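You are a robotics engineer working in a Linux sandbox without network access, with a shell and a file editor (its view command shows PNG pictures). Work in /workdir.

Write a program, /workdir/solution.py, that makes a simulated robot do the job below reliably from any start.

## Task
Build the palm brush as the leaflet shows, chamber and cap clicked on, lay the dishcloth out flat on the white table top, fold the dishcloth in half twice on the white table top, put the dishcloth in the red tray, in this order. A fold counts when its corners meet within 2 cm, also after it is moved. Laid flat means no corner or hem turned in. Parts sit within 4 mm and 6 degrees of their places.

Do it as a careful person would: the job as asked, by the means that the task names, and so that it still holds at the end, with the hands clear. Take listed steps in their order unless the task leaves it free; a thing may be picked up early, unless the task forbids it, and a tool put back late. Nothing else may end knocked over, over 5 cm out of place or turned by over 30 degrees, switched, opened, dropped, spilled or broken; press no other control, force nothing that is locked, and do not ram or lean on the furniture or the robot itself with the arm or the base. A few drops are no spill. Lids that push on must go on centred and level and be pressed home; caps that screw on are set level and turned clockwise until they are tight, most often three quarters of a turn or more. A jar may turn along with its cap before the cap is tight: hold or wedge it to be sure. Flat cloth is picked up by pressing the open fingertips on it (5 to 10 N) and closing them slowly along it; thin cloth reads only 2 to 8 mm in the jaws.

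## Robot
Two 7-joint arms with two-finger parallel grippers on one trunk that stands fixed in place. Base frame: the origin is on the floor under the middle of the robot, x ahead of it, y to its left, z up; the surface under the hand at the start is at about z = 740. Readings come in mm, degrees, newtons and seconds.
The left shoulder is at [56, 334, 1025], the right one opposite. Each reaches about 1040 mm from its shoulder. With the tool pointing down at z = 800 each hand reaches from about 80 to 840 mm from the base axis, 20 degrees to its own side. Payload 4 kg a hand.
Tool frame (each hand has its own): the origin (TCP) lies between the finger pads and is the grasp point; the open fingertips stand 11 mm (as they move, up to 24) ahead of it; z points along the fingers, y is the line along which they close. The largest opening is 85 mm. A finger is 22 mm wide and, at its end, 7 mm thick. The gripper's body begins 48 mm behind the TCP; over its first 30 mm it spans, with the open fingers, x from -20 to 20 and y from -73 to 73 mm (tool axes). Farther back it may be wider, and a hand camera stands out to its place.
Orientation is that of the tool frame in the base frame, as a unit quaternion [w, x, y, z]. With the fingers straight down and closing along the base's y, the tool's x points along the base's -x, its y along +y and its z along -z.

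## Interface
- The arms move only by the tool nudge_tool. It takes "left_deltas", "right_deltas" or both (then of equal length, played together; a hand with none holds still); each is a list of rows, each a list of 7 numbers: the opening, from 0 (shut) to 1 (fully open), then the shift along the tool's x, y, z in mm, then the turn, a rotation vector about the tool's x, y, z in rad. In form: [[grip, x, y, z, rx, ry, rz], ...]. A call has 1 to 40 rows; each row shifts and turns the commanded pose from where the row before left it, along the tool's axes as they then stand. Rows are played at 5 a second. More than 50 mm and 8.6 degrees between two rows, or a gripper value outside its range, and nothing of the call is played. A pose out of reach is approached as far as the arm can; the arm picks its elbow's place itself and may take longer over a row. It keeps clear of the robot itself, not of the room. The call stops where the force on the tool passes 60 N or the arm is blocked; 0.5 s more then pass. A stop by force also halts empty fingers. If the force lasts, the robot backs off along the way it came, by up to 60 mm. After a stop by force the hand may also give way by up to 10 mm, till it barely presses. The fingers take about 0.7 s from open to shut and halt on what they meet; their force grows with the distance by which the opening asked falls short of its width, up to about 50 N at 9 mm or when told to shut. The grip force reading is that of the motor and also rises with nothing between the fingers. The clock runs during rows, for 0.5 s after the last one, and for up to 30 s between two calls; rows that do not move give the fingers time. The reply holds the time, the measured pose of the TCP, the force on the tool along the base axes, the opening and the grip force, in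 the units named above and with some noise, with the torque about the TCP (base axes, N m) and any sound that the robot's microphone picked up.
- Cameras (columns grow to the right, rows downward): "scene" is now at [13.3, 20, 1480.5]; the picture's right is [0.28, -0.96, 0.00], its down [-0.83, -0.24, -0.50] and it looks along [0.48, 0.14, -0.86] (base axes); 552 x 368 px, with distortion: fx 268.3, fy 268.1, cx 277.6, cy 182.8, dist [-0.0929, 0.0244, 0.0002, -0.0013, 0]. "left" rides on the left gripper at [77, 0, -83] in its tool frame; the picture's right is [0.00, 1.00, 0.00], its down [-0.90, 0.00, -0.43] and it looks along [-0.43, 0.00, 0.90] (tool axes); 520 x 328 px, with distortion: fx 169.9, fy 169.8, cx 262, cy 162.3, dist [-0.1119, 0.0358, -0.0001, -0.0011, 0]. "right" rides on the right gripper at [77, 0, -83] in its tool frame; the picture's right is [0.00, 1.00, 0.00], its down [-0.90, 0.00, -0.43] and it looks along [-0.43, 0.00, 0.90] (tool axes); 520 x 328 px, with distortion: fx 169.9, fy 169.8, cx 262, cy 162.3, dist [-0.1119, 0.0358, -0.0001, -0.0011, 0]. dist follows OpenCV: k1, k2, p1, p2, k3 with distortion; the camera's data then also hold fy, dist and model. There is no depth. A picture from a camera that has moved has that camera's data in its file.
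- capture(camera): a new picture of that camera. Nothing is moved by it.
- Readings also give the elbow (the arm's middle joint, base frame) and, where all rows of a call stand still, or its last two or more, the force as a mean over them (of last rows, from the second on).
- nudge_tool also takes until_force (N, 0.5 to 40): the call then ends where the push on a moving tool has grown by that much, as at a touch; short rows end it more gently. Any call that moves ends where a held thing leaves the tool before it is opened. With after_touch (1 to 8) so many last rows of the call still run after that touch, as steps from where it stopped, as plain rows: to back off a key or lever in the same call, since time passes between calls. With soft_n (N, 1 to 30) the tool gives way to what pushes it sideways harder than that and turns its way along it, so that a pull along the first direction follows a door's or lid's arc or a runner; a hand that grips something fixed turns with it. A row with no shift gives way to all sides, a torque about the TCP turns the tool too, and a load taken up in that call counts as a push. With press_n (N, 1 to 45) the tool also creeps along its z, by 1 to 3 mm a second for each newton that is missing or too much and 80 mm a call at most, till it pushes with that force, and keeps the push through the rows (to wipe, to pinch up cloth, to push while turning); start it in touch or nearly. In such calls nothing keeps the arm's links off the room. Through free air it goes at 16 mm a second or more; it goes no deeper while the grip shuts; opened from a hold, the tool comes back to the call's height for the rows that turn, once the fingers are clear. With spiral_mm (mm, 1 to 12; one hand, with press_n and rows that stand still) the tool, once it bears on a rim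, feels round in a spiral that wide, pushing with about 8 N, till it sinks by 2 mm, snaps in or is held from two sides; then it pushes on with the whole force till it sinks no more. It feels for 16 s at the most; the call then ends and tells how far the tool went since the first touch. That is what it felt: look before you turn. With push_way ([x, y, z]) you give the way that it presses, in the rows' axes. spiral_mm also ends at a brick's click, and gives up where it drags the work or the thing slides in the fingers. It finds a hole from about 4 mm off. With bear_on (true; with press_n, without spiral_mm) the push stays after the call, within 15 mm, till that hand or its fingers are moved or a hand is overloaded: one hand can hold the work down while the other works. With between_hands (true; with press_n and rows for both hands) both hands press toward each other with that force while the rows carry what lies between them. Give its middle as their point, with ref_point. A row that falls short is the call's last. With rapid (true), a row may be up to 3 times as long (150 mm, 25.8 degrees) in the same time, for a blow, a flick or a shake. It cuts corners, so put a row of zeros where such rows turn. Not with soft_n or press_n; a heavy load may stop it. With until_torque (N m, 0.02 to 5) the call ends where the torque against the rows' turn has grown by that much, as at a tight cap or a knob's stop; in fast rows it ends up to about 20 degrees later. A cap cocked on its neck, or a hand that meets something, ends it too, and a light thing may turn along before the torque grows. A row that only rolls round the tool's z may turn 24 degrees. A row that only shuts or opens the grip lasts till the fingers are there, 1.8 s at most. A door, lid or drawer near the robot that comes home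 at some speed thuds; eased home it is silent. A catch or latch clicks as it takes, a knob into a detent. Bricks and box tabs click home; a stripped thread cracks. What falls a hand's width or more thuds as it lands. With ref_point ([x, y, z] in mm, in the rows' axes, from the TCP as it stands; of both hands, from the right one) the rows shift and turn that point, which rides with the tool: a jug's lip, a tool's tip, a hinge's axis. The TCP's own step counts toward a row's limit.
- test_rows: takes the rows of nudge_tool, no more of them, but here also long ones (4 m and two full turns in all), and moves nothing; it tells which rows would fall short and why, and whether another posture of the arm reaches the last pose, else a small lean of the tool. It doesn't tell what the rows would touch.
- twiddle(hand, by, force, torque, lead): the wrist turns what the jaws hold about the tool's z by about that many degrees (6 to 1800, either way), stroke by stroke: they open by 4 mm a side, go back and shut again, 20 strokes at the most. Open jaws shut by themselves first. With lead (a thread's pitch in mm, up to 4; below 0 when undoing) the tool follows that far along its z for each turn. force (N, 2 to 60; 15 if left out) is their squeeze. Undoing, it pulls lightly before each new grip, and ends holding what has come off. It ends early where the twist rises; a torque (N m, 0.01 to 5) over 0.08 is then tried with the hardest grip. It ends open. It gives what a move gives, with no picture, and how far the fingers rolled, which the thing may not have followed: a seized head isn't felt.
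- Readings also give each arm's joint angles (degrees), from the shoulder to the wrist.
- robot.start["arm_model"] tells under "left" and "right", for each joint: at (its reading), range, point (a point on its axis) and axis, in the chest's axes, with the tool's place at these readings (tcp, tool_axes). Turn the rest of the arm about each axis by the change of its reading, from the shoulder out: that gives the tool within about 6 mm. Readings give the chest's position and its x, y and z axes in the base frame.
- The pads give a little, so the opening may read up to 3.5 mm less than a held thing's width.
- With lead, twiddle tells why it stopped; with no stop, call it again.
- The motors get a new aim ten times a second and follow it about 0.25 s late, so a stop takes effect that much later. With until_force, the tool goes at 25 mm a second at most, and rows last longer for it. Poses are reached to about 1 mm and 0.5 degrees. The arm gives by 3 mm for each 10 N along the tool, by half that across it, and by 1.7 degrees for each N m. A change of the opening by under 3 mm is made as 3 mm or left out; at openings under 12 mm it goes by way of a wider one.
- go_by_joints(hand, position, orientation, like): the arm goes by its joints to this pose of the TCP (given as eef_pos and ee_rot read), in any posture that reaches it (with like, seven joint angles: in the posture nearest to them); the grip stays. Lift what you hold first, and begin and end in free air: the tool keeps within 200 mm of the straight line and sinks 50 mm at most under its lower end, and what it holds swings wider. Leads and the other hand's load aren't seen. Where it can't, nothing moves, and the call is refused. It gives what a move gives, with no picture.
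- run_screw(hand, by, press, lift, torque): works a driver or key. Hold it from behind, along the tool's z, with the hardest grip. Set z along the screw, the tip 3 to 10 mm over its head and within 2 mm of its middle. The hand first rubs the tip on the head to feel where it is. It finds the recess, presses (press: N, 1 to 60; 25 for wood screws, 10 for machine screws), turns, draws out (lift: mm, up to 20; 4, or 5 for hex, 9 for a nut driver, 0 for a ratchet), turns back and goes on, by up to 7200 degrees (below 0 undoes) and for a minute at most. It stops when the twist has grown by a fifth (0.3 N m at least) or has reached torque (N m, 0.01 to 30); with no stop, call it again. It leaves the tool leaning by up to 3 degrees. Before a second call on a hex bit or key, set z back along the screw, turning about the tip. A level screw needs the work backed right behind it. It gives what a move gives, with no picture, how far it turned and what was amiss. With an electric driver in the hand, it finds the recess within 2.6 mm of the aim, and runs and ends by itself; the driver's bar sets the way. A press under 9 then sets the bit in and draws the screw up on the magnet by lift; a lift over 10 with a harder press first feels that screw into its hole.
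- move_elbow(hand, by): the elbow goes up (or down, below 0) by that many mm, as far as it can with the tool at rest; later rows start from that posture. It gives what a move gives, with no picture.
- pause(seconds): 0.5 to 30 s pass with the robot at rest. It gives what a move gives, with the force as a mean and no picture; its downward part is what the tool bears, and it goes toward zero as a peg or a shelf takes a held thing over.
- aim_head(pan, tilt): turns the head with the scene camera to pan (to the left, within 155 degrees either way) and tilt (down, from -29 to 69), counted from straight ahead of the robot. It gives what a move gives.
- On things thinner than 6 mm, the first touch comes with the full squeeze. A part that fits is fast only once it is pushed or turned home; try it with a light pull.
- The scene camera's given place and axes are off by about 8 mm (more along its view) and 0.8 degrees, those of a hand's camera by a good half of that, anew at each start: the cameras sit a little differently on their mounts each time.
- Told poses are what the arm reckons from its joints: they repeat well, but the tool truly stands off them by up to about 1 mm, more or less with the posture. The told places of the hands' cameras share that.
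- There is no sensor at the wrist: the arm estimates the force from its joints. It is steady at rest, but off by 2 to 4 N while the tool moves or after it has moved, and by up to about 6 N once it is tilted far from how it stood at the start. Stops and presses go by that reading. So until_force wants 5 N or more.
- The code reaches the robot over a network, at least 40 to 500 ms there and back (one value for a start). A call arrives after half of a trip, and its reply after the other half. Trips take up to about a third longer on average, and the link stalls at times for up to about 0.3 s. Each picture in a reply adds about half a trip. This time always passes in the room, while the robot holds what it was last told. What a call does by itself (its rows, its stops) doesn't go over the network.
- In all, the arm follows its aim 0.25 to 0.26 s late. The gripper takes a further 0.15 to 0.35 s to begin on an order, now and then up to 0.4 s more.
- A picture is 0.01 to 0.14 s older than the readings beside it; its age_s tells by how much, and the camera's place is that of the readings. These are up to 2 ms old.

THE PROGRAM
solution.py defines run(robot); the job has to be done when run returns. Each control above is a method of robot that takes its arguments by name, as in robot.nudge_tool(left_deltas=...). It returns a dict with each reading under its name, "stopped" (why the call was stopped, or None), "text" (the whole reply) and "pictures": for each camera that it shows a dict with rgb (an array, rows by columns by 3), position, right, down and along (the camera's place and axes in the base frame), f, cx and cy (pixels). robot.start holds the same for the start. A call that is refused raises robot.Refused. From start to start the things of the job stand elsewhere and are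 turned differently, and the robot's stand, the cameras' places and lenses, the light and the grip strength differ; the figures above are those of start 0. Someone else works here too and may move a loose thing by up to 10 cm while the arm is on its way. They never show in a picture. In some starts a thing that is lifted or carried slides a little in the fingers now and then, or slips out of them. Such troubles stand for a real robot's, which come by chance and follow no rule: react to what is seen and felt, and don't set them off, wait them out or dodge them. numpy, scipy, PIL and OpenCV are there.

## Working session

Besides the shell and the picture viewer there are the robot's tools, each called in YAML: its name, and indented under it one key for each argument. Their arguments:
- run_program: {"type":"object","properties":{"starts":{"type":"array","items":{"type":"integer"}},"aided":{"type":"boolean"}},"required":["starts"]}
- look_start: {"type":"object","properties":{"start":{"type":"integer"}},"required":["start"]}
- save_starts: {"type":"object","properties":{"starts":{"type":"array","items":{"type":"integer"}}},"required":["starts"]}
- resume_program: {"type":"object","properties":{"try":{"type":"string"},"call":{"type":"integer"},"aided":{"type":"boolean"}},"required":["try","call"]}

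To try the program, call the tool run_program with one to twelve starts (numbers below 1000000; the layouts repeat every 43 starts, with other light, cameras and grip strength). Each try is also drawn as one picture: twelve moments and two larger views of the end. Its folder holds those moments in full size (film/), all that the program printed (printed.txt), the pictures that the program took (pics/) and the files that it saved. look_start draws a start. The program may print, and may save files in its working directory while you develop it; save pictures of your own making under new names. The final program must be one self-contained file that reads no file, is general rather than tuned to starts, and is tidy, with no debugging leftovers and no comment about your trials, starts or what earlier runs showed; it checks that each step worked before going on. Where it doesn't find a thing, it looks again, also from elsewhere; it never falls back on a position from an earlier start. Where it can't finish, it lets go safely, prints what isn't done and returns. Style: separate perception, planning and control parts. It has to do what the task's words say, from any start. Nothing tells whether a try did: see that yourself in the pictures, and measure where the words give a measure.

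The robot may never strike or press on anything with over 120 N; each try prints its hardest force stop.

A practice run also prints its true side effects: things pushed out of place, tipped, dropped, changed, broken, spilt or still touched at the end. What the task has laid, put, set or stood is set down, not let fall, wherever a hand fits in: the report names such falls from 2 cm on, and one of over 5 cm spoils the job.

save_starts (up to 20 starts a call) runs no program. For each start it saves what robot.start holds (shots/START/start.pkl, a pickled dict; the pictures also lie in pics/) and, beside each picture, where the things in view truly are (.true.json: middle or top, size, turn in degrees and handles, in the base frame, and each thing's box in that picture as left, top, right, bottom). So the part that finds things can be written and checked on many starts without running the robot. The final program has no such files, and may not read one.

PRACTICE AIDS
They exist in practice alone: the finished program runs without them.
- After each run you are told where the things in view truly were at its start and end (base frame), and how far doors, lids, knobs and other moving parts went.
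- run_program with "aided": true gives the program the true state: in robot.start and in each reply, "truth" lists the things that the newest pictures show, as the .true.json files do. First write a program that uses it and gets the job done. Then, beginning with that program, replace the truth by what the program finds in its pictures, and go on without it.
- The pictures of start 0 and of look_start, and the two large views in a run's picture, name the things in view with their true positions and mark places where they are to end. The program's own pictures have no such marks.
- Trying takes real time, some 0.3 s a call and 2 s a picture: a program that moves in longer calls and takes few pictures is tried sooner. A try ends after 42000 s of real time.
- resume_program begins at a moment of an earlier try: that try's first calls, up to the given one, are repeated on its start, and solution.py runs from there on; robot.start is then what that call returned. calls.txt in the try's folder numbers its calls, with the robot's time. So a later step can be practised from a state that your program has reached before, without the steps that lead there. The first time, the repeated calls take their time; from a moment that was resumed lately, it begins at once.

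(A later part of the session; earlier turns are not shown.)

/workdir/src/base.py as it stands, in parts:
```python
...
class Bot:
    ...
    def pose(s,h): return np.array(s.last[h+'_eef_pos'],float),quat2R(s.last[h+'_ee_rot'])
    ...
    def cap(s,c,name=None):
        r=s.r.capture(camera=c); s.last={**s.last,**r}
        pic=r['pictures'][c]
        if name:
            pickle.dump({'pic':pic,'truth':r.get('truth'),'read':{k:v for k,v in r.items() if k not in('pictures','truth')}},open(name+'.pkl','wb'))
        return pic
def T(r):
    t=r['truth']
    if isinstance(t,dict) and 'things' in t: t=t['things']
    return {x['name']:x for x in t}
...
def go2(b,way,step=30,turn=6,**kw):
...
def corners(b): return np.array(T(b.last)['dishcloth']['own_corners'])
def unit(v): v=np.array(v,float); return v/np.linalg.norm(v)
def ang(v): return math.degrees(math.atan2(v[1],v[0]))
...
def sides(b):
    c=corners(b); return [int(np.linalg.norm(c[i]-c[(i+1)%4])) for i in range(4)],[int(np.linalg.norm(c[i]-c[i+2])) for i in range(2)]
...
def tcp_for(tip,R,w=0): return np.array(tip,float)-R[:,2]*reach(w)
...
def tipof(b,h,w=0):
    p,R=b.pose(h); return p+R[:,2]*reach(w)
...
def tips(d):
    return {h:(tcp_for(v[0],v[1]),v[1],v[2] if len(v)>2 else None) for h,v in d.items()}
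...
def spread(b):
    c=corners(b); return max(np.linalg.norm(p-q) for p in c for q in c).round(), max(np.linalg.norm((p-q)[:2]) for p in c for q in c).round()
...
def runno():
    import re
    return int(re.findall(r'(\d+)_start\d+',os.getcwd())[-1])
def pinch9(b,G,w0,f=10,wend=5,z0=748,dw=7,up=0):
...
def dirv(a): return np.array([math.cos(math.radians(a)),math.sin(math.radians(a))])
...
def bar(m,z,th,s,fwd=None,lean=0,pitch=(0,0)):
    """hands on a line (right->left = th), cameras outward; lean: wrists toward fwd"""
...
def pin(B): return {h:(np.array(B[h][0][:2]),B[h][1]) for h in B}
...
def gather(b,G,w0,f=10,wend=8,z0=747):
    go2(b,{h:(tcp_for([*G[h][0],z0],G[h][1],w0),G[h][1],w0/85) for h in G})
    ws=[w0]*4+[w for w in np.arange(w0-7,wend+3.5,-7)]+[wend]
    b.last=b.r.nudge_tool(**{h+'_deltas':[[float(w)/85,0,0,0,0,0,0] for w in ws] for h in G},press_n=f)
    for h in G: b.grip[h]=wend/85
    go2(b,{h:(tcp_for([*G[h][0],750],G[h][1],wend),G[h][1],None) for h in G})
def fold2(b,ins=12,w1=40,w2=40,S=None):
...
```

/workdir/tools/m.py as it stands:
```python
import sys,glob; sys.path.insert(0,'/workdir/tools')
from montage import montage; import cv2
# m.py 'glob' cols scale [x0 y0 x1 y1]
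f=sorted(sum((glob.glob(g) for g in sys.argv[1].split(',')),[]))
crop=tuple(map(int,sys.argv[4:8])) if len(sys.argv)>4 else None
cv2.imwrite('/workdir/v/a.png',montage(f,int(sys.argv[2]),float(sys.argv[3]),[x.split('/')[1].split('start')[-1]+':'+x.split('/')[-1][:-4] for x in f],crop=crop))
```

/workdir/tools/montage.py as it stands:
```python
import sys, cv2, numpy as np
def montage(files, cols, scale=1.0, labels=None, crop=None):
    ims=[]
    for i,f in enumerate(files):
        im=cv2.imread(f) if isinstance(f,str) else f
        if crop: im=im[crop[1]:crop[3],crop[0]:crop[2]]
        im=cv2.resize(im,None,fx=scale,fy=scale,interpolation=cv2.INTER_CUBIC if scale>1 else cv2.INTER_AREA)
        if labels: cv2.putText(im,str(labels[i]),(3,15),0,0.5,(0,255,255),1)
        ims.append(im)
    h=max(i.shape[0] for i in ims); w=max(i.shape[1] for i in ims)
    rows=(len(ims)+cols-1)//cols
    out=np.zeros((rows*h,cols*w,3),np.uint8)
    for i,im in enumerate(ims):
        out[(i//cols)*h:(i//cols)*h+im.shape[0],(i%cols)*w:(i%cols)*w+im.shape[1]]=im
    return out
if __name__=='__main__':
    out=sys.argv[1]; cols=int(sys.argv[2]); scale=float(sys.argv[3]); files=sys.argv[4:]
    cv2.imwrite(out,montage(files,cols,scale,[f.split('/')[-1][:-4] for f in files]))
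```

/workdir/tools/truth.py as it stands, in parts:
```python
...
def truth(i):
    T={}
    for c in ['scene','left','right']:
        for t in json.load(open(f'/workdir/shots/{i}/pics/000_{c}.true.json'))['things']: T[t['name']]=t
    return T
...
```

```bash
cd /workdir
cat src/exp34.py src/exp37.py src/exp14.py src/exp2.py; cat runs/045_start40/printed.txt; tail -5 runs/045_start40/calls.txt; ls runs/045_start40 runs/045_start40/pics
```

```text
def run(robot):
    b=Bot(robot); b.cap('scene')
    c=corners(b)[:,:2]; v=unit(c[0]+c[3]-c[1]-c[2]); m=c.mean(0); th=ang(v); s=296-24
    go2(b,tips({'left':([m[0],m[1]+150,860],down(20)),'right':([m[0],m[1]-150,860],down(-90))}),turn=8); spin(b,{'left':270,'right':-270})
    go2(b,tips(bar(m,790,th,s)))
    print(pinch9(b,pin(bar(m,0,th,s)),40,8)); show(b,'pinched')
    f=dirv(95); S=np.array([460.,-185])
    go2(b,tips(bar(m,895,th,s)),step=20); show(b,'up')
    go2(b,[tips(bar((m+S-f*180)/2,900,50,s,dirv(140))),tips(bar(S-f*185,895,5,s,f))],step=25); show(b,'turned'); b.cap('scene')
    go2(b,[tips(bar(S-f*t,z,5,s,f,l)) for t,z,l in((150,872,5),(25,772,18),(0,749,25))],step=15)
    go2(b,{h:(None,None,26/85) for h in H})
    go2(b,[tips(bar(S+f*t,z,5,s,f,l)) for t,z,l in((20,762,25),(20,810,10))],step=12); show(b,'fold1'); print(gap(b,0,3),gap(b,1,2))
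    c=corners(b)[:,:2]; e=unit(c[0]+c[3]-c[1]-c[2]); n=np.array([-e[1],e[0]]); th=ang(n); m=c.mean(0)+n*72; s=120
    go2(b,[tips(bar(m,850,50,250,dirv(140))),tips(bar(m,820,th,s,pitch=(6,0)))],turn=8); b.cap('left'); b.cap('right')
    print(pinch9(b,pin(bar(m+n*1.5,0,th,s+3,pitch=(4,0))),40,10)); show(b,'pinched')
    s+=3; pt=(4,0)
    go2(b,tips(bar(m,895,th,s,pitch=pt)),step=20); show(b,'up'); b.cap('right')
    f=dirv(0); S=np.array([480.,m[1]])
    go2(b,tips(bar(S-f*190,895,90,s,pitch=pt)),step=25); show(b,'shift')
    go2(b,[tips(bar(S-f*t,z,90,s,f,l,pt)) for t,z,l in((150,872,0),(25,774,8),(0,751,12))],step=15); show(b,'laid')
    go2(b,{h:(None,None,26/85) for h in H})
    go2(b,[tips(bar(S+f*t,z,90,s,f,l,pt)) for t,z,l in((10,770,12),(-30,830,0))],step=12); show(b,'fold2'); print(spread(b))
    b.cap('scene'); b.cap('left'); b.cap('right')
def run(robot):
    b=Bot(robot); fold2(b,12,40,40)
def run(robot):
    b=Bot(robot)
    t=T(robot.start)['dishcloth']
    c=np.array(t['own_corners'])[:,:2]; m=np.array(t['centre'][:2])
    robot.aim_head(pan=-25,tilt=60)
    D={'right':unit(c[2]-m),'left':unit(c[3]-m)}; K={'right':2,'left':3}
    G={h:grasp_for(h,c[K[h]],D[h]) for h in K}
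    go2(b,tips({h:([*G[h][0],850],G[h][1],40/85) for h in K}))
    s=pinch5(b,G)
    go2(b,tips({h:([*G[h][0],850],G[h][1]) for h in K}))
    for h in K: print(h,s[h],rel(b,h,K[h],D[h]))
    x0=310; yc=-250
    R={'right':lean_for('right',[x0+290,yc-130],[1,-1]),'left':lean_for('left',[x0+290,yc+130],[1,1])}
    def W(x,z,s): return tips({'right':([x,yc-s/2,z],R['right']),'left':([x,yc+s/2,z],R['left'])})
    s=240
    go2(b,W(500,1050,s)); go2(b,W(x0-20,1050,s))
    f0=b.last['right_wrist_force'][1]-b.last['left_wrist_force'][1]
    while s<280:
        s+=8; go2(b,W(x0-20,1050,s)); f=b.last['right_wrist_force'][1]-b.last['left_wrist_force'][1]; print(s,round(f-f0,1),sides(b))
        if f-f0>6: break
    s-=8
    b.cap('scene')
    go2(b,[W(x0-10,1030,s),W(x0+130,885,s)],step=20); cl(b)
    go2(b,[W(x0+255,760,s),W(x0+280,746,s)],step=15); cl(b)
    go2(b,{h:(None,None,35/85) for h in K}); cl(b)
    go2(b,W(x0+280,800,s)); cl(b); print(sides(b)); b.cap('scene'); b.cap('left'); b.cap('right')
def st(b,h,tag=''):
    l=b.last; print(tag,l['time'],l[h+'_eef_pos'],'F',l[h+'_wrist_force'],'w',l[h+'_grip_width'],l[h+'_grasp_force'],l['stopped'],[x for x in l['text'].split('\n') if not x.startswith(('left_','right_','time','chest','head','right joints','left joints'))])
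def run(robot):
    b=Bot(robot)
    t=T(robot.start)
    h='right'
    b.go('left',[450,400,1000],down(-90))
    b.go('left',[550,110,925],down(-90,-65)) if False else None
    b.go(h,[420,-250,800],down())
    for g in [1,0.8,0.65,0.5,0.35,0.15,0]:
        b.go(h,[420,-250,775],down(),g)
        b.go(h,[420,-250,740],down(),step=3,until_force=6); st(b,h,f'touch {g}')
        b.last=robot.pause(seconds=0.5); st(b,h,'  ')
        b.go(h,[420,-250,775],down())
    b.go(h,[420,-250,900],down(),1)
    dish=np.array(t['drip dish']['centre'])
    for n,w,z in [('push cap',34,766),('soap chamber',48,783),('bristle head',54,780),('drain grid',55,765)]:
        c=t[n]['centre']
        b.go(h,[500,0,900],down(30))
        b.go(h,[c[0],c[1],860],down(30),(w+22)/85); st(b,h,'hover')
        b.go(h,[c[0],c[1],z],down(30))
        b.go(h,None,None,(w-8)/85); st(b,h,'grip '+n)
        b.go(h,[c[0],c[1],900],down(30))
        b.go(h,[550,0,905],down(90))
        b.cap('right','held_'+n.replace(' ','_'))
        b.go('left',[550,300,925],down(-90,-65)); b.go('left',[550,60,900],down(-90,-65)); st(b,'left')
        b.cap('left','side_'+n.replace(' ','_'))
        b.go('left',[450,400,1000],down(-90,-30))
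        b.go(h,[c[0],c[1],900],down(30))
        b.go(h,[c[0],c[1],z+0.5],down(30))
        b.go(h,None,None,(w+22)/85)
        b.go(h,[c[0],c[1],880],down(30))
[266, 6, 266, 3]
{'left': 't4.2 tip742.1 w4.8 f5.0 > w4.8 f5.1 >> w3.6 f32.6', 'right': 't4.2 tip743.5 w7.7 f12.6 > w7.1 f11.7 >> w3.6 f44.6'}
pinched 128.6 [[601, -298, 743], [353, -324, 741], [351, -328, 743], [586, -303, 741]] [249, 4, 236, 15] 769.0 0.42
up 131.3 [[474, -303, 745], [463, -313, 757], [447, -319, 761], [473, -312, 760]] [19, 17, 26, 17] 904.0 0.08
laid 138.5 [[351, -309, 741], [359, -316, 746], [359, -320, 748], [367, -317, 744]] [11, 4, 9, 18] 775.0 0.23
fold2 143.5 [[351, -307, 741], [359, -314, 747], [359, -317, 748], [367, -315, 744]] [12, 3, 9, 18] 762.0 0.26
(np.float64(18.0), np.float64(18.0))
62 138.5 s nudge_tool
63 140.0 s nudge_tool
64 143.5 s nudge_tool
65 143.7 s capture
66 144.1 s capture
runs/045_start40:
calls.txt
film
film.png
pics
printed.txt
solution.py

runs/045_start40/pics:
067_right.json
067_right.png
068_scene.json
068_scene.png
081_right.json
081_right.png
083_right.json
083_right.png
090_left.json
090_left.png
091_right.json
091_right.png
```

View /workdir/start0/pics/000_scene.png

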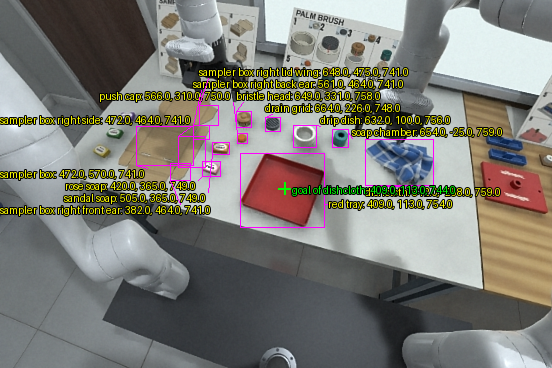

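```bash
cd /workdir && python tools/m.py 'runs/045_start40/pics/09*.png,runs/045_start40/pics/08*.png' 2 1.5
```

```text
(no output)
```

View /workdir/v/a.png

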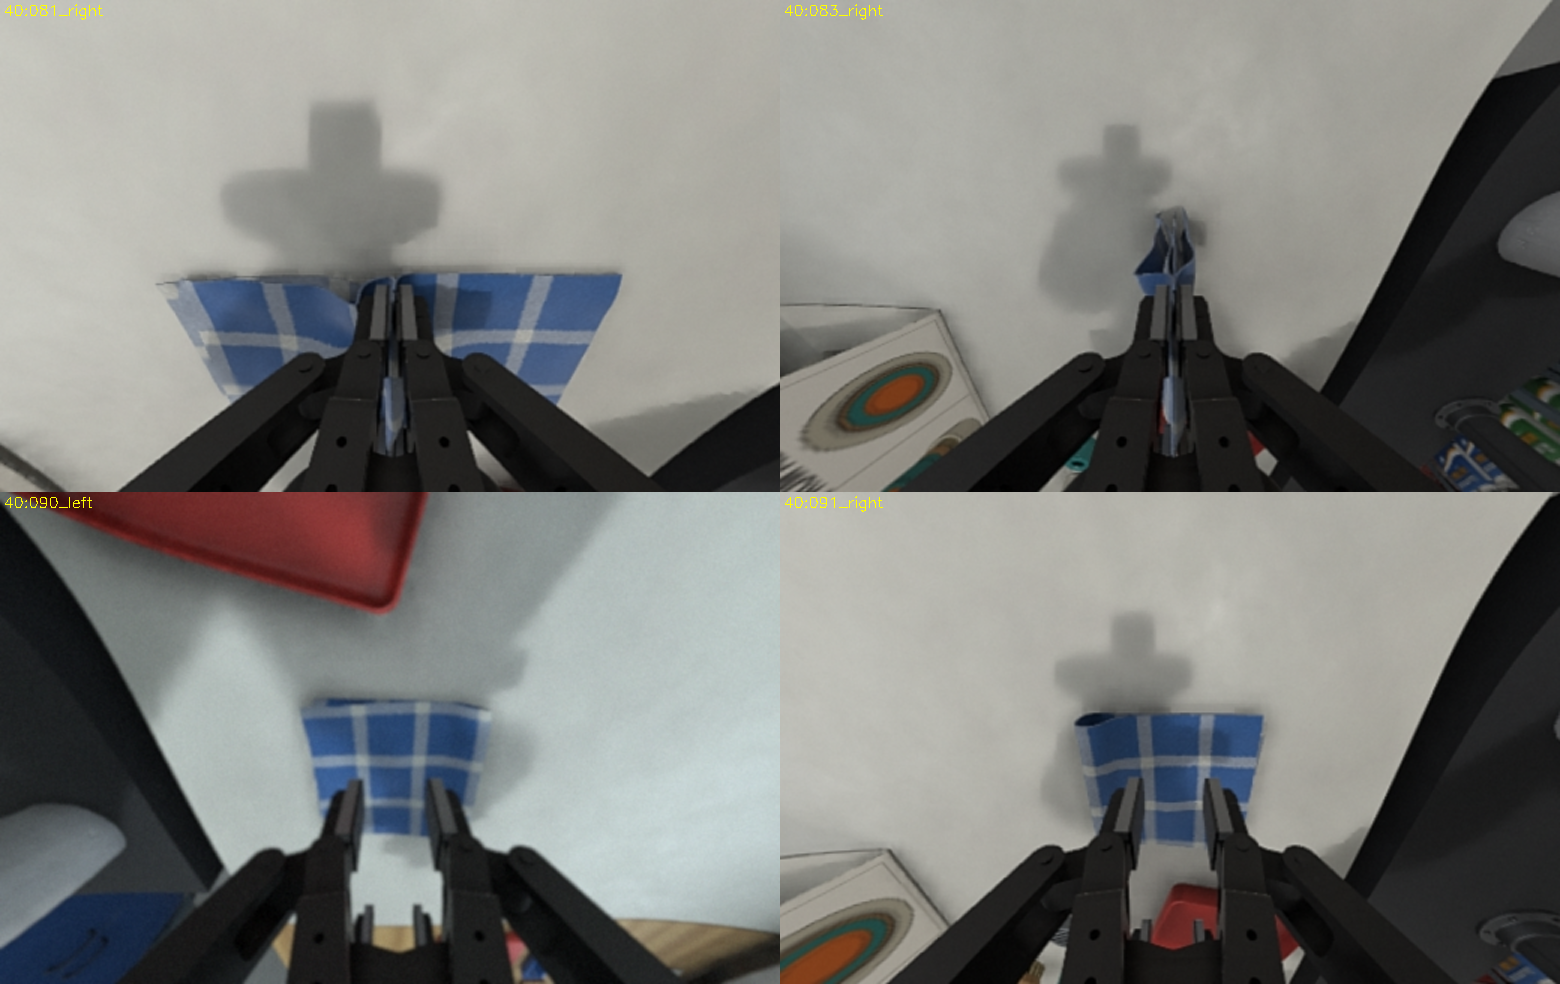

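```bash
cd /workdir && cat >> src/base.py <<'E'
def relc(b):
    c=corners(b); return [[int(round(x)) for x in (k-c[0])[:2]] for k in c[1:]], spread(b)[0]
def regrasp(b,Sx,y,s,w0,lean,z,mode,pt=(4,0)):
    f=dirv(0); m=np.array([Sx,y])
    go2(b,tips(bar(m,800,90,s,f,lean,pt))|{},step=30)
    B=bar(m,z,90,s,f,lean,pt)
    go2(b,{h:(None,None,w0/85) for h in H})
    if mode=='press':
        r=pinch9(b,pin(B),w0,8,z0=z)
    else:
        go2(b,{h:(tcp_for(B[h][0],B[h][1],w0),B[h][1],None) for h in H},step=15)
        ws=list(np.arange(w0-7,10,-7))+[0]
        go2(b,[{h:(tcp_for(np.array(B[h][0])+[0,0,0 if w else 2],B[h][1],w),B[h][1],w/85) for h in H} for w in ws]+[{h:(None,None,0) for h in H}]*3)
        r={h:(b.last[h+'_grip_width'],b.last[h+'_grasp_force']) for h in H}
    print(mode,w0,lean,z,r,relc(b))
def relay(b,m0,S,s,zf=740,pt=(4,0),lead=190):
    f=dirv(0)
    go2(b,[tips(bar(m0-f*50,820,90,s,pitch=pt)),tips(bar(m0-f*100,885,90,s,pitch=pt))],step=20); print('up',relc(b))
    go2(b,tips(bar(S-f*lead,890,90,s,pitch=pt)),step=25)
    go2(b,[tips(bar(S-f*t,zf+z,90,s,f,l,pt)) for t,z,l in((150,118,0),(25,34,8),(0,11,12))],step=15); print('laid',relc(b))
    go2(b,{h:(None,None,30/85) for h in H})
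    go2(b,[tips(bar(S+f*t,zf+z,90,s,f,l,pt)) for t,z,l in((18,30,12),(18,60,5),(-30,90,0))],step=12); print('done',relc(b)); t=T(b.last)['dishcloth']; print({k:t[k] for k in('centre','size','top_z')})
E
cat > src/exp38.py <<'E'
def run(robot):
    b=Bot(robot); b.cap('scene'); t=T(b.last)['dishcloth']; print(t); print(relc(b))
    y=corners(b)[:,1].mean()+72; S=np.array([480.,y])
    for k,(dx,w0,lean,z,mode) in enumerate([(5,44,10,749,'free'),(2,44,5,748,'press'),(5,44,10,749,'free')]):
        regrasp(b,480+dx,y,110,w0,lean,z,mode); b.cap('right')
        relay(b,S,S,110); b.cap('right')
E
cat src/base.py src/exp38.py > solution.py
```

```text
(no output)
```

resume_program:
  try: "045_start40"
  call: 64
  aided: true

```text
start 40: the program crashed; ended at 175 s after 11 calls; force stops 0; side effects: none; picture: runs/046_start40/film.png
truly, at the start (base frame, mm): drip dish middle [612.0, 316.0, 756.0], turned -161.0 degrees; drain grid middle [578.0, 12.0, 748.0], turned -63.0 degrees; bristle head middle [674.0, 144.0, 758.0], turned -109.0 degrees; soap chamber middle [594.0, 148.0, 759.0], turned -110.0 degrees; push cap middle [485.0, 209.0, 750.0], turned -12.0 degrees; dishcloth middle [545.0, -224.0, 758.0], its own corners [[465.0, -197.0, 742.0], [527.0, -297.0, 741.0], [671.0, -293.0, 744.0], [565.0, -74.0, 741.0]], 40% lying open; white table top top [610.0, 150.0, 740.0], turned 90.0 degrees; set tray top [363.0, 21.0, 744.0], turned -106.0 degrees; sandal soap middle [455.0, 315.0, 749.0], turned -81.0 degrees; rose soap middle [370.0, 315.0, 749.0], turned -95.0 degrees; sampler box right back ear middle [511.0, 414.0, 741.0], turned to 0.0 degrees (shut 90.0, open 0.0); sampler box right side middle [422.0, 414.0, 741.0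], turned to -0.0 degrees (shut 90.0, open 0.0); sampler box right lid wing middle [598.0, 425.0, 741.0], turned to 0.0 degrees (shut 90.0, open 0.0); sampler box right front ear middle [332.0, 414.0, 741.0], turned to -0.0 degrees (shut 90.0, open 0.0); red tray middle [363.0, 21.0, 754.0], turned -106.0 degrees; sampler box back wall middle [512.0, 520.0, 741.0], turned to -0.0 degrees (shut 90.0, open 0.0)
truly, at the end (base frame, mm): drip dish middle [612.0, 316.0, 756.0], turned -161.0 degrees; drain grid middle [578.0, 12.0, 748.0], turned -63.0 degrees; bristle head middle [674.0, 144.0, 758.0], turned -109.0 degrees; push cap middle [485.0, 209.0, 750.0], turned -12.0 degrees; dishcloth middle [425.0, -250.0, 744.0], its own corners [[351.0, -322.0, 742.0], [359.0, -319.0, 746.0], [360.0, -322.0, 750.0], [367.0, -326.0, 746.0]], 27% lying open; set tray top [363.0, 21.0, 744.0], turned -106.0 degrees; red tray middle [363.0, 21.0, 754.0], turned -106.0 degrees; sweeper cover middle [580.0, -680.0, 757.0], turned -90.0 degrees
truly, parts that move: sampler box right back ear turns from 90 (shut) to 0 (open) degrees: 0 at the start, 0 to 0 on the way, 0 at the end; sampler box right side turns from 90 (shut) to 0 (open) degrees: -0 at the start, -0 to -0 on the way, -0 at the end; sampler box right lid wing turns from 90 (shut) to 0 (open) degrees: 0 at the start, 0 to 0 on the way, 0 at the end; sampler box right front ear turns from 90 (shut) to 0 (open) degrees: -0 at the start, -0 to -0 on the way, -0 at the end; sampler box back wall turns from 90 (shut) to 0 (open) degrees: -0 at the start, -0 to -0 on the way, -0 at the end
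{'name': 'dishcloth', 'centre': [431.0, -245.0, 744.0], 'corners': [[359.0, -317.0, 748.0], [502.0, -315.0, 762.0], [504.0, -172.0, 754.0], [359.0, -169.0, 754.0]], 'top_z': 762.0, 'own_corners': [[351.0, -307.0, 741.0], [359.0, -314.0, 747.0], [359.0, -317.0, 748.0], [367.0, -315.0, 744.0]], 'lies_open': 0.26}
([[8, -7], [8, -10], [16, -8]], np.float64(18.0))
free 44 10 749 {'left': (10.9, 42.4), 'right': (8.3, 43.4)} ([[10, -6], [12, -10], [16, -8]], np.float64(18.0))
up ([[-11, 3], [-10, -3], [-2, -1]], np.float64(22.0))
laid ([[9, 4], [11, 0], [17, -4]], np.float64(18.0))
done ([[8, 3], [9, 0], [16, -4]], np.float64(17.0))
Traceback (most recent call last):
  File "solution.py", line 401, in run
    relay(b,S,S,110); b.cap('right')
    ~~~~~^^^^^^^^^^^
  File "solution.py", line 395, in relay
    go2(b,[tips(bar(S+f*t,zf+z,90,s,f,l,pt)) for t,z,l in((18,30,12),(18,60,5),(-30,90,0))],step=12); print('done',relc(b)); t=T(b.last)['dishcloth']; print({k:t[k] for k in('centre','size','top_z')})
                                                                                                                                                                ~^^^
KeyError: 'size'
```

```bash
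cd /workdir
cat >> src/base.py <<'E'
def fold2v(b,mode,w1=40,w2=40,ins=12,up=20,dx=0,f=10):
    b.cap('scene')
    c=corners(b)[:,:2]; e=unit(c[0]+c[3]-c[1]-c[2]); n=np.array([-e[1],e[0]]); th=ang(n); s=147-12-ins; m=c.mean(0)+n*(ins+s/2)+e*dx; pt=(4,0)
    G=pin(bar(m,0,th,s,pitch=pt)); print(mode,w1,w2,ins,up,dx,f,relc(b))
    go2(b,tips(bar(m,790,th,s,pitch=pt)))
    sh=lambda r:{h:v[v.index(' w'):] for h,v in r.items()}
    if mode=='two': gather(b,G,w1,f); print(sides(b)[0]); r=pinch9(b,G,w2,f)
    if mode=='one': r=pinch9(b,G,w2,f)
    if mode=='tent':
        r=pinch9(b,{'left':G['left']},w1,f); go2(b,{'left':(b.pose('left')[0]+[0,0,up],None,None)},step=10); print(sides(b)[0]); b.cap('right')
        r|=pinch9(b,{'right':G['right']},w2,f)
    print(sh(r),sides(b)[0]); b.cap('right')
    go2(b,tips(bar(m,885,th,s,pitch=pt)),step=20); b.cap('right')
    f=dirv(0); S=np.array([480.,m[1]])
    go2(b,tips(bar(S-f*190,885,90,s,pitch=pt)),step=25)
    go2(b,[tips(bar(S-f*t,z,90,s,f,l,pt)) for t,z,l in((150,858,0),(25,774,8),(0,751,12))],step=15)
    go2(b,{h:(None,None,30/85) for h in H})
    go2(b,[tips(bar(S+f*t,z,90,s,f,l,pt)) for t,z,l in((25,770,12),(25,800,5),(-50,830,0))],step=12); print('fold2',relc(b))
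    b.cap('right')
E
cat > src/exp39.py <<'E'
def run(robot):
    b=Bot(robot); k=runno()-47
    fold2v(b,*[('one',0,50),('one',0,56),('tent',40,40),('two',40,30)][k])
E
cat src/base.py src/exp39.py > solution.py
```

```text
(no output)
```

resume_program:
  try: "042_start40"
  call: 47
  aided: true

```text
start 40: the program ran to its end; ended at 137 s after 15 calls; force stops 0; side effects: none; picture: runs/047_start40/film.png
truly, at the start (base frame, mm): drip dish middle [612.0, 316.0, 756.0], turned -161.0 degrees; drain grid middle [578.0, 12.0, 748.0], turned -63.0 degrees; bristle head middle [674.0, 144.0, 758.0], turned -109.0 degrees; soap chamber middle [594.0, 148.0, 759.0], turned -110.0 degrees; push cap middle [485.0, 209.0, 750.0], turned -12.0 degrees; dishcloth middle [545.0, -224.0, 758.0], its own corners [[465.0, -197.0, 742.0], [527.0, -297.0, 741.0], [671.0, -293.0, 744.0], [565.0, -74.0, 741.0]], 40% lying open; white table top top [610.0, 150.0, 740.0], turned 90.0 degrees; set tray top [363.0, 21.0, 744.0], turned -106.0 degrees; sandal soap middle [455.0, 315.0, 749.0], turned -81.0 degrees; rose soap middle [370.0, 315.0, 749.0], turned -95.0 degrees; sampler box right back ear middle [511.0, 414.0, 741.0], turned to 0.0 degrees (shut 90.0, open 0.0); sampler box right side middle [422.0, 414.0, 741.0], turned to -0.0 degrees (shut 90.0, open 0.0); sampler box right lid wing middle [598.0, 425.0, 741.0], turned to 0.0 degrees (shut 90.0, open 0.0); sampler box right front ear middle [332.0, 414.0, 741.0], turned to -0.0 degrees (shut 90.0, open 0.0); red tray middle [363.0, 21.0, 754.0], turned -106.0 degrees; sampler box back wall middle [512.0, 520.0, 741.0], turned to -0.0 degrees (shut 90.0, open 0.0)
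truly, at the end (base frame, mm): drip dish middle [612.0, 316.0, 756.0], turned -161.0 degrees; drain grid middle [578.0, 12.0, 748.0], turned -63.0 degrees; bristle head middle [674.0, 144.0, 758.0], turned -109.0 degrees; push cap middle [485.0, 209.0, 750.0], turned -12.0 degrees; dishcloth middle [421.0, -251.0, 745.0], its own corners [[349.0, -319.0, 741.0], [346.0, -318.0, 743.0], [346.0, -323.0, 747.0], [382.0, -323.0, 751.0]], 27% lying open; set tray top [363.0, 21.0, 744.0], turned -106.0 degrees; red tray middle [363.0, 21.0, 754.0], turned -106.0 degrees; sweeper cover middle [580.0, -680.0, 757.0], turned -90.0 degrees
truly, parts that move: sampler box right back ear turns from 90 (shut) to 0 (open) degrees: 0 at the start, 0 to 0 on the way, 0 at the end; sampler box right side turns from 90 (shut) to 0 (open) degrees: -0 at the start, -0 to -0 on the way, -0 at the end; sampler box right lid wing turns from 90 (shut) to 0 (open) degrees: 0 at the start, 0 to 0 on the way, 0 at the end; sampler box right front ear turns from 90 (shut) to 0 (open) degrees: -0 at the start, -0 to -0 on the way, -0 at the end; sampler box back wall turns from 90 (shut) to 0 (open) degrees: -0 at the start, -0 to -0 on the way, -0 at the end
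one 0 50 12 20 0 10 ([[-294, -25], [-298, -30], [-2, -2]], np.float64(300.0))
{'left': ' w8.0 f3.0 > w3.2 f44.6', 'right': ' w8.3 f22.9 > w8.3 f22.0 >> w4.1 f45.2'} [261, 4, 244, 18]
fold2 ([[-3, 1], [-3, -4], [33, -4]], np.float64(37.0))
```

resume_program:
  try: "042_start40"
  call: 47
  aided: true

```text
start 40: the program ran to its end; ended at 138 s after 15 calls; force stops 0; side effects: none; picture: runs/048_start40/film.png
truly, at the start (base frame, mm): drip dish middle [612.0, 316.0, 756.0], turned -161.0 degrees; drain grid middle [578.0, 12.0, 748.0], turned -63.0 degrees; bristle head middle [674.0, 144.0, 758.0], turned -109.0 degrees; soap chamber middle [594.0, 148.0, 759.0], turned -110.0 degrees; push cap middle [485.0, 209.0, 750.0], turned -12.0 degrees; dishcloth middle [545.0, -224.0, 758.0], its own corners [[465.0, -197.0, 742.0], [527.0, -297.0, 741.0], [671.0, -293.0, 744.0], [565.0, -74.0, 741.0]], 40% lying open; white table top top [610.0, 150.0, 740.0], turned 90.0 degrees; set tray top [363.0, 21.0, 744.0], turned -106.0 degrees; sandal soap middle [455.0, 315.0, 749.0], turned -81.0 degrees; rose soap middle [370.0, 315.0, 749.0], turned -95.0 degrees; sampler box right back ear middle [511.0, 414.0, 741.0], turned to 0.0 degrees (shut 90.0, open 0.0); sampler box right side middle [422.0, 414.0, 741.0], turned to -0.0 degrees (shut 90.0, open 0.0); sampler box right lid wing middle [598.0, 425.0, 741.0], turned to 0.0 degrees (shut 90.0, open 0.0); sampler box right front ear middle [332.0, 414.0, 741.0], turned to -0.0 degrees (shut 90.0, open 0.0); red tray middle [363.0, 21.0, 754.0], turned -106.0 degrees; sampler box back wall middle [512.0, 520.0, 741.0], turned to -0.0 degrees (shut 90.0, open 0.0)
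truly, at the end (base frame, mm): drip dish middle [612.0, 316.0, 756.0], turned -161.0 degrees; drain grid middle [578.0, 12.0, 748.0], turned -63.0 degrees; bristle head middle [674.0, 144.0, 758.0], turned -109.0 degrees; push cap middle [485.0, 209.0, 750.0], turned -12.0 degrees; dishcloth middle [434.0, -250.0, 744.0], its own corners [[353.0, -311.0, 741.0], [350.0, -309.0, 744.0], [363.0, -321.0, 754.0], [388.0, -319.0, 751.0]], 27% lying open; set tray top [363.0, 21.0, 744.0], turned -106.0 degrees; red tray middle [363.0, 21.0, 754.0], turned -106.0 degrees; sweeper cover middle [580.0, -680.0, 757.0], turned -90.0 degrees
truly, parts that move: sampler box right back ear turns from 90 (shut) to 0 (open) degrees: 0 at the start, 0 to 0 on the way, 0 at the end; sampler box right side turns from 90 (shut) to 0 (open) degrees: -0 at the start, -0 to -0 on the way, -0 at the end; sampler box right lid wing turns from 90 (shut) to 0 (open) degrees: 0 at the start, 0 to 0 on the way, 0 at the end; sampler box right front ear turns from 90 (shut) to 0 (open) degrees: -0 at the start, -0 to -0 on the way, -0 at the end; sampler box back wall turns from 90 (shut) to 0 (open) degrees: -0 at the start, -0 to -0 on the way, -0 at the end
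one 0 56 12 20 0 10 ([[-294, -25], [-298, -30], [-2, -2]], np.float64(300.0))
{'left': ' w4.8 f4.9 > w4.8 f4.6 >> w3.2 f31.9', 'right': ' w6.5 f7.2 > w6.5 f7.5 >> w3.6 f44.7'} [256, 9, 241, 11]
fold2 ([[-3, 2], [10, -10], [35, -8]], np.float64(40.0))
```

resume_program:
  try: "042_start40"
  call: 47
  aided: true

```text
start 40: the program ran to its end; ended at 142 s after 20 calls; force stops 0; side effects: none; picture: runs/049_start40/film.png
truly, at the start (base frame, mm): drip dish middle [612.0, 316.0, 756.0], turned -161.0 degrees; drain grid middle [578.0, 12.0, 748.0], turned -63.0 degrees; bristle head middle [674.0, 144.0, 758.0], turned -109.0 degrees; soap chamber middle [594.0, 148.0, 759.0], turned -110.0 degrees; push cap middle [485.0, 209.0, 750.0], turned -12.0 degrees; dishcloth middle [545.0, -224.0, 758.0], its own corners [[465.0, -197.0, 742.0], [527.0, -297.0, 741.0], [671.0, -293.0, 744.0], [565.0, -74.0, 741.0]], 40% lying open; white table top top [610.0, 150.0, 740.0], turned 90.0 degrees; set tray top [363.0, 21.0, 744.0], turned -106.0 degrees; sandal soap middle [455.0, 315.0, 749.0], turned -81.0 degrees; rose soap middle [370.0, 315.0, 749.0], turned -95.0 degrees; sampler box right back ear middle [511.0, 414.0, 741.0], turned to 0.0 degrees (shut 90.0, open 0.0); sampler box right side middle [422.0, 414.0, 741.0], turned to -0.0 degrees (shut 90.0, open 0.0); sampler box right lid wing middle [598.0, 425.0, 741.0], turned to 0.0 degrees (shut 90.0, open 0.0); sampler box right front ear middle [332.0, 414.0, 741.0], turned to -0.0 degrees (shut 90.0, open 0.0); red tray middle [363.0, 21.0, 754.0], turned -106.0 degrees; sampler box back wall middle [512.0, 520.0, 741.0], turned to -0.0 degrees (shut 90.0, open 0.0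)
truly, at the end (base frame, mm): drip dish middle [612.0, 316.0, 756.0], turned -161.0 degrees; drain grid middle [578.0, 12.0, 748.0], turned -63.0 degrees; bristle head middle [674.0, 144.0, 758.0], turned -109.0 degrees; push cap middle [485.0, 209.0, 750.0], turned -12.0 degrees; dishcloth middle [420.0, -250.0, 744.0], its own corners [[351.0, -320.0, 741.0], [344.0, -316.0, 742.0], [343.0, -321.0, 745.0], [366.0, -324.0, 744.0]], 27% lying open; red tray middle [363.0, 21.0, 754.0], turned -106.0 degrees; sweeper cover middle [580.0, -680.0, 757.0], turned -90.0 degrees
truly, parts that move: sampler box right back ear turns from 90 (shut) to 0 (open) degrees: 0 at the start, 0 to 0 on the way, 0 at the end; sampler box right side turns from 90 (shut) to 0 (open) degrees: -0 at the start, -0 to -0 on the way, -0 at the end; sampler box right lid wing turns from 90 (shut) to 0 (open) degrees: 0 at the start, 0 to 0 on the way, 0 at the end; sampler box right front ear turns from 90 (shut) to 0 (open) degrees: -0 at the start, -0 to -0 on the way, -0 at the end; sampler box back wall turns from 90 (shut) to 0 (open) degrees: -0 at the start, -0 to -0 on the way, -0 at the end
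tent 40 40 12 20 0 10 ([[-294, -25], [-298, -30], [-2, -2]], np.float64(300.0))
[288, 6, 291, 2]
{'left': ' w5.3 f3.7 > w2.7 f45.0', 'right': ' w6.0 f6.5 > w6.0 f6.6 >> w4.8 f29.1'} [265, 6, 268, 2]
fold2 ([[-7, 4], [-8, -1], [15, -4]], np.float64(23.0))
```

resume_program:
  try: "042_start40"
  call: 47
  aided: true

```text
start 40: the program ran to its end; ended at 142 s after 18 calls; force stops 0; side effects: none; picture: runs/050_start40/film.png
truly, at the start (base frame, mm): drip dish middle [612.0, 316.0, 756.0], turned -161.0 degrees; drain grid middle [578.0, 12.0, 748.0], turned -63.0 degrees; bristle head middle [674.0, 144.0, 758.0], turned -109.0 degrees; soap chamber middle [594.0, 148.0, 759.0], turned -110.0 degrees; push cap middle [485.0, 209.0, 750.0], turned -12.0 degrees; dishcloth middle [545.0, -224.0, 758.0], its own corners [[465.0, -197.0, 742.0], [527.0, -297.0, 741.0], [671.0, -293.0, 744.0], [565.0, -74.0, 741.0]], 40% lying open; white table top top [610.0, 150.0, 740.0], turned 90.0 degrees; set tray top [363.0, 21.0, 744.0], turned -106.0 degrees; sandal soap middle [455.0, 315.0, 749.0], turned -81.0 degrees; rose soap middle [370.0, 315.0, 749.0], turned -95.0 degrees; sampler box right back ear middle [511.0, 414.0, 741.0], turned to 0.0 degrees (shut 90.0, open 0.0); sampler box right side middle [422.0, 414.0, 741.0], turned to -0.0 degrees (shut 90.0, open 0.0); sampler box right lid wing middle [598.0, 425.0, 741.0], turned to 0.0 degrees (shut 90.0, open 0.0); sampler box right front ear middle [332.0, 414.0, 741.0], turned to -0.0 degrees (shut 90.0, open 0.0); red tray middle [363.0, 21.0, 754.0], turned -106.0 degrees; sampler box back wall middle [512.0, 520.0, 741.0], turned to -0.0 degrees (shut 90.0, open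 0.0)
truly, at the end (base frame, mm): drip dish middle [612.0, 316.0, 756.0], turned -161.0 degrees; drain grid middle [578.0, 12.0, 748.0], turned -63.0 degrees; bristle head middle [674.0, 144.0, 758.0], turned -109.0 degrees; push cap middle [485.0, 209.0, 750.0], turned -12.0 degrees; dishcloth middle [411.0, -233.0, 748.0], its own corners [[351.0, -261.0, 741.0], [305.0, -235.0, 741.0], [345.0, -315.0, 741.0], [369.0, -302.0, 748.0]], 30% lying open; red tray middle [363.0, 21.0, 754.0], turned -106.0 degrees; sweeper cover middle [580.0, -680.0, 757.0], turned -90.0 degrees
truly, parts that move: sampler box right back ear turns from 90 (shut) to 0 (open) degrees: 0 at the start, 0 to 0 on the way, 0 at the end; sampler box right side turns from 90 (shut) to 0 (open) degrees: -0 at the start, -0 to -0 on the way, -0 at the end; sampler box right lid wing turns from 90 (shut) to 0 (open) degrees: 0 at the start, 0 to 0 on the way, 0 at the end; sampler box right front ear turns from 90 (shut) to 0 (open) degrees: -0 at the start, -0 to -0 on the way, -0 at the end; sampler box back wall turns from 90 (shut) to 0 (open) degrees: -0 at the start, -0 to -0 on the way, -0 at the end
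two 40 30 12 20 0 10 ([[-294, -25], [-298, -30], [-2, -2]], np.float64(300.0))
[266, 6, 267, 2]
{'left': ' w3.6 f13.3 > w3.6 f13.3 >> w2.4 f44.9', 'right': ' w4.4 f0.6 > w2.4 f45.0'} [267, 7, 260, 5]
fold2 ([[-46, 26], [-6, -54], [18, -41]], np.float64(93.0))
```

```bash
cd /workdir
python tools/m.py 'runs/049_start40/pics/*right.png,runs/047_start40/pics/*right.png' 4 2.6 170 110 360 290
```

```text
(no output)
```

View /workdir/v/a.png

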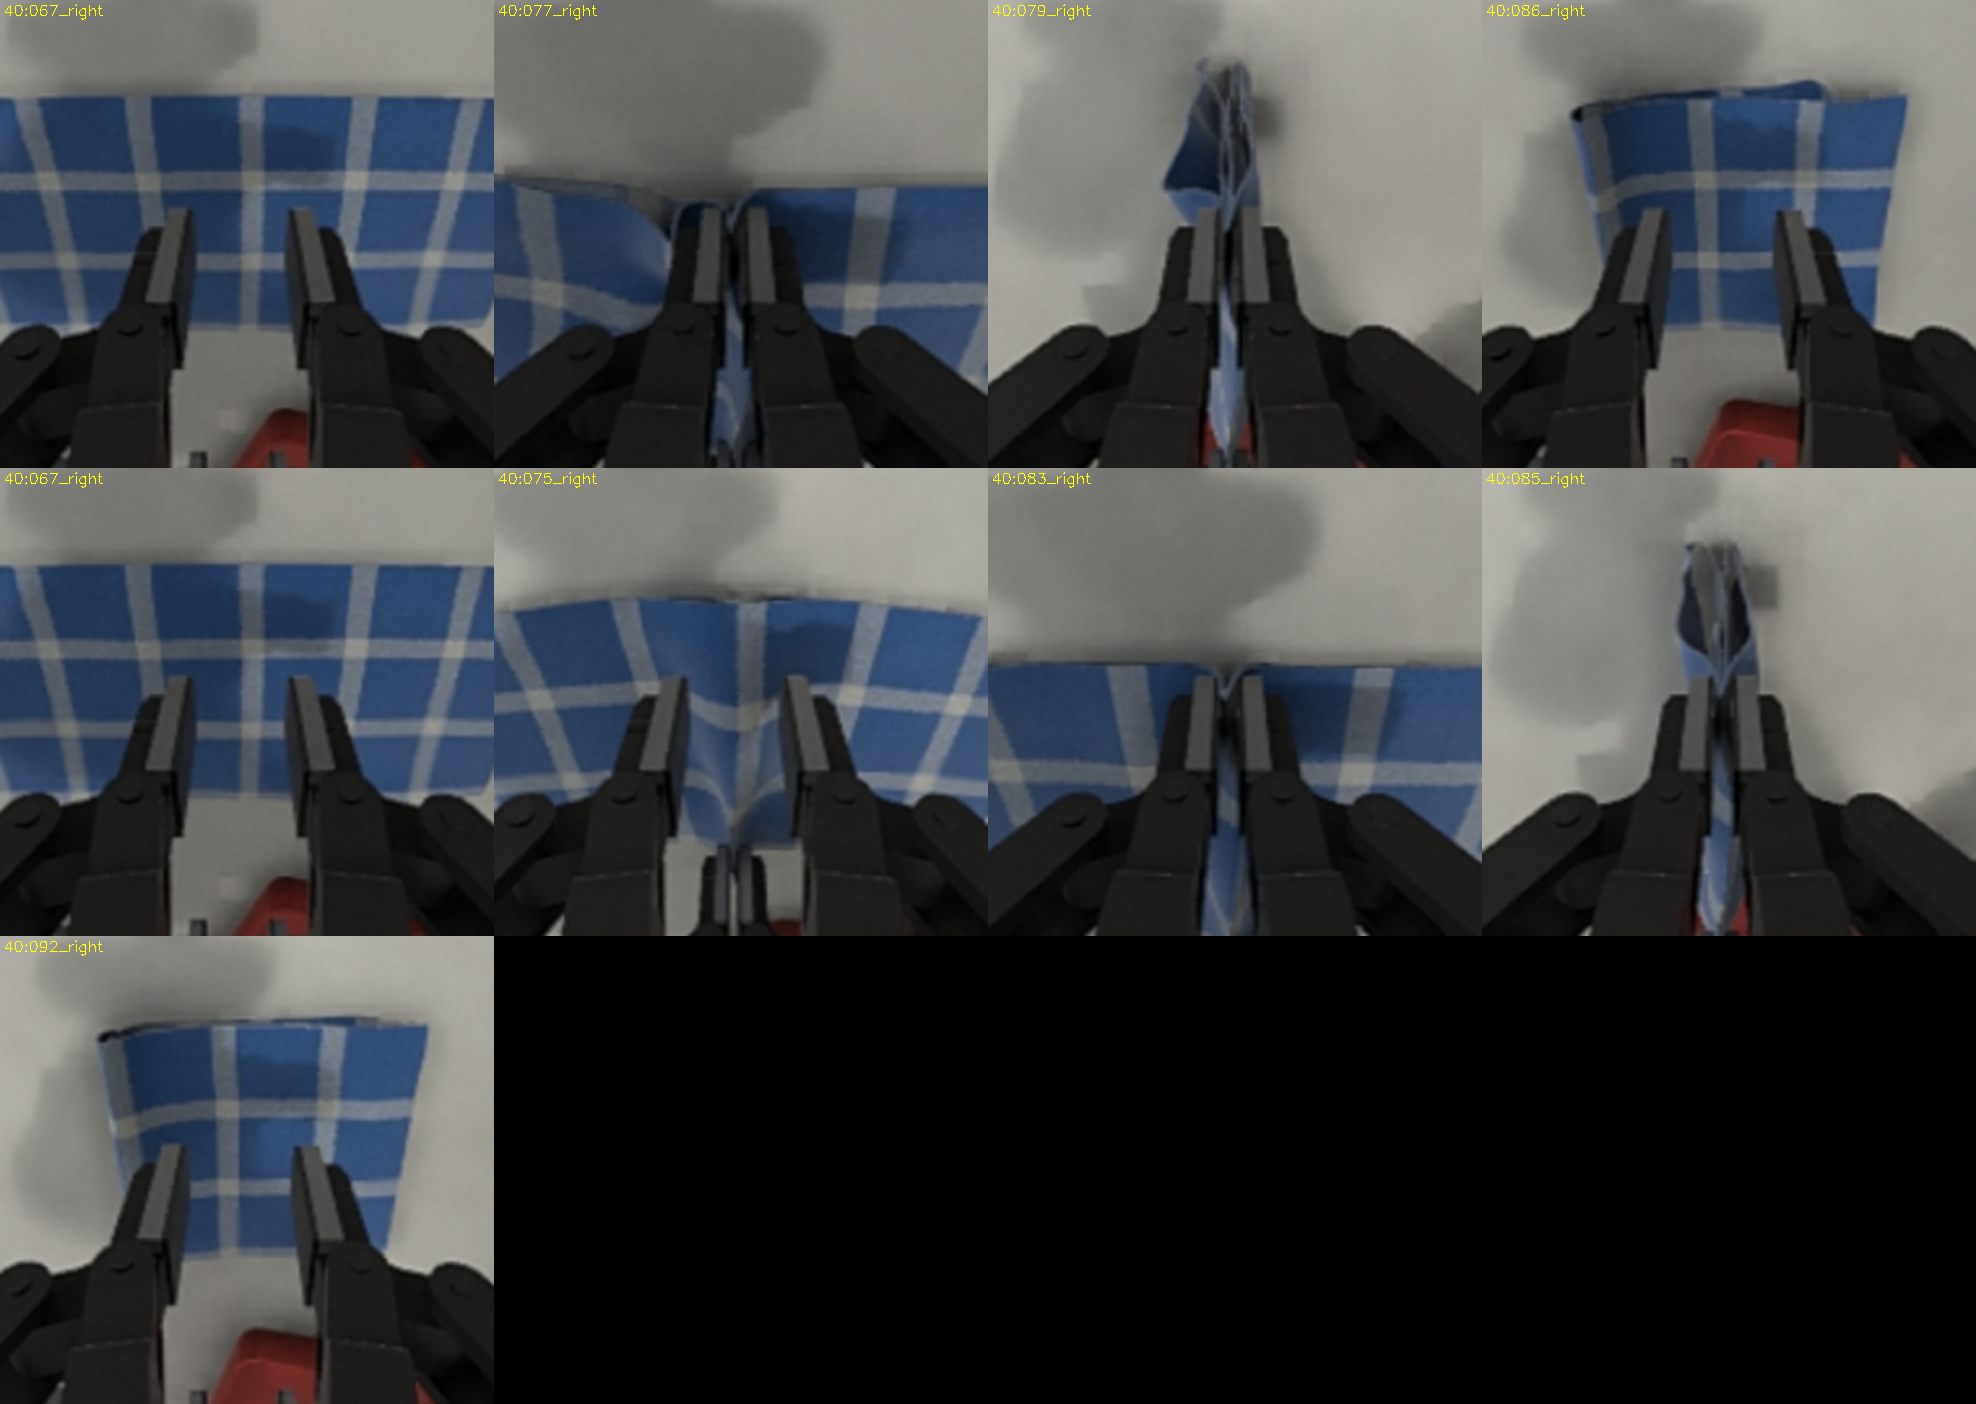

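```bash
cd /workdir && tail -4 runs/049_start40/calls.txt && cat > src/exp40.py <<'E'
def run(robot):
    b=Bot(robot); b.cap('scene'); t=T(b.last)['dishcloth']; print(t['corners'],t['top_z'],relc(b))
    o=np.array(t['corners']); xs=o[:,0].max(); y=corners(b)[:,1].mean()+72; pt=(4,0); s=116
    for d in (10,24,38,52,70):
        m=np.array([xs-d,y])
        go2(b,tips({h:(*v,0) for h,v in bar(m,785,90,s,pitch=pt).items()}))
        go2(b,tips(bar(m,750,90,s,pitch=pt)),step=12)
        b.last=robot.nudge_tool(left_deltas=[[0]*7]*3,right_deltas=[[0]*7]*3,press_n=12); z=tipof(b,'right')[2]; r=relc(b)
        go2(b,tips(bar(m,785,90,s,pitch=pt))); t=T(b.last)['dishcloth']; print(d,round(z,1),r,relc(b),t['top_z'],np.array(t['corners'])[:,0].max(),corners(b)[:,2])
    go2(b,tips({h:(*v,.7) for h,v in bar(m-[0,30],800,90,s,pitch=pt).items()})); b.cap('right')
E
cat src/base.py src/exp40.py > solution.py
```

```text
64 137.0 s nudge_tool
65 138.5 s nudge_tool
66 141.8 s nudge_tool
67 142.1 s capture
```

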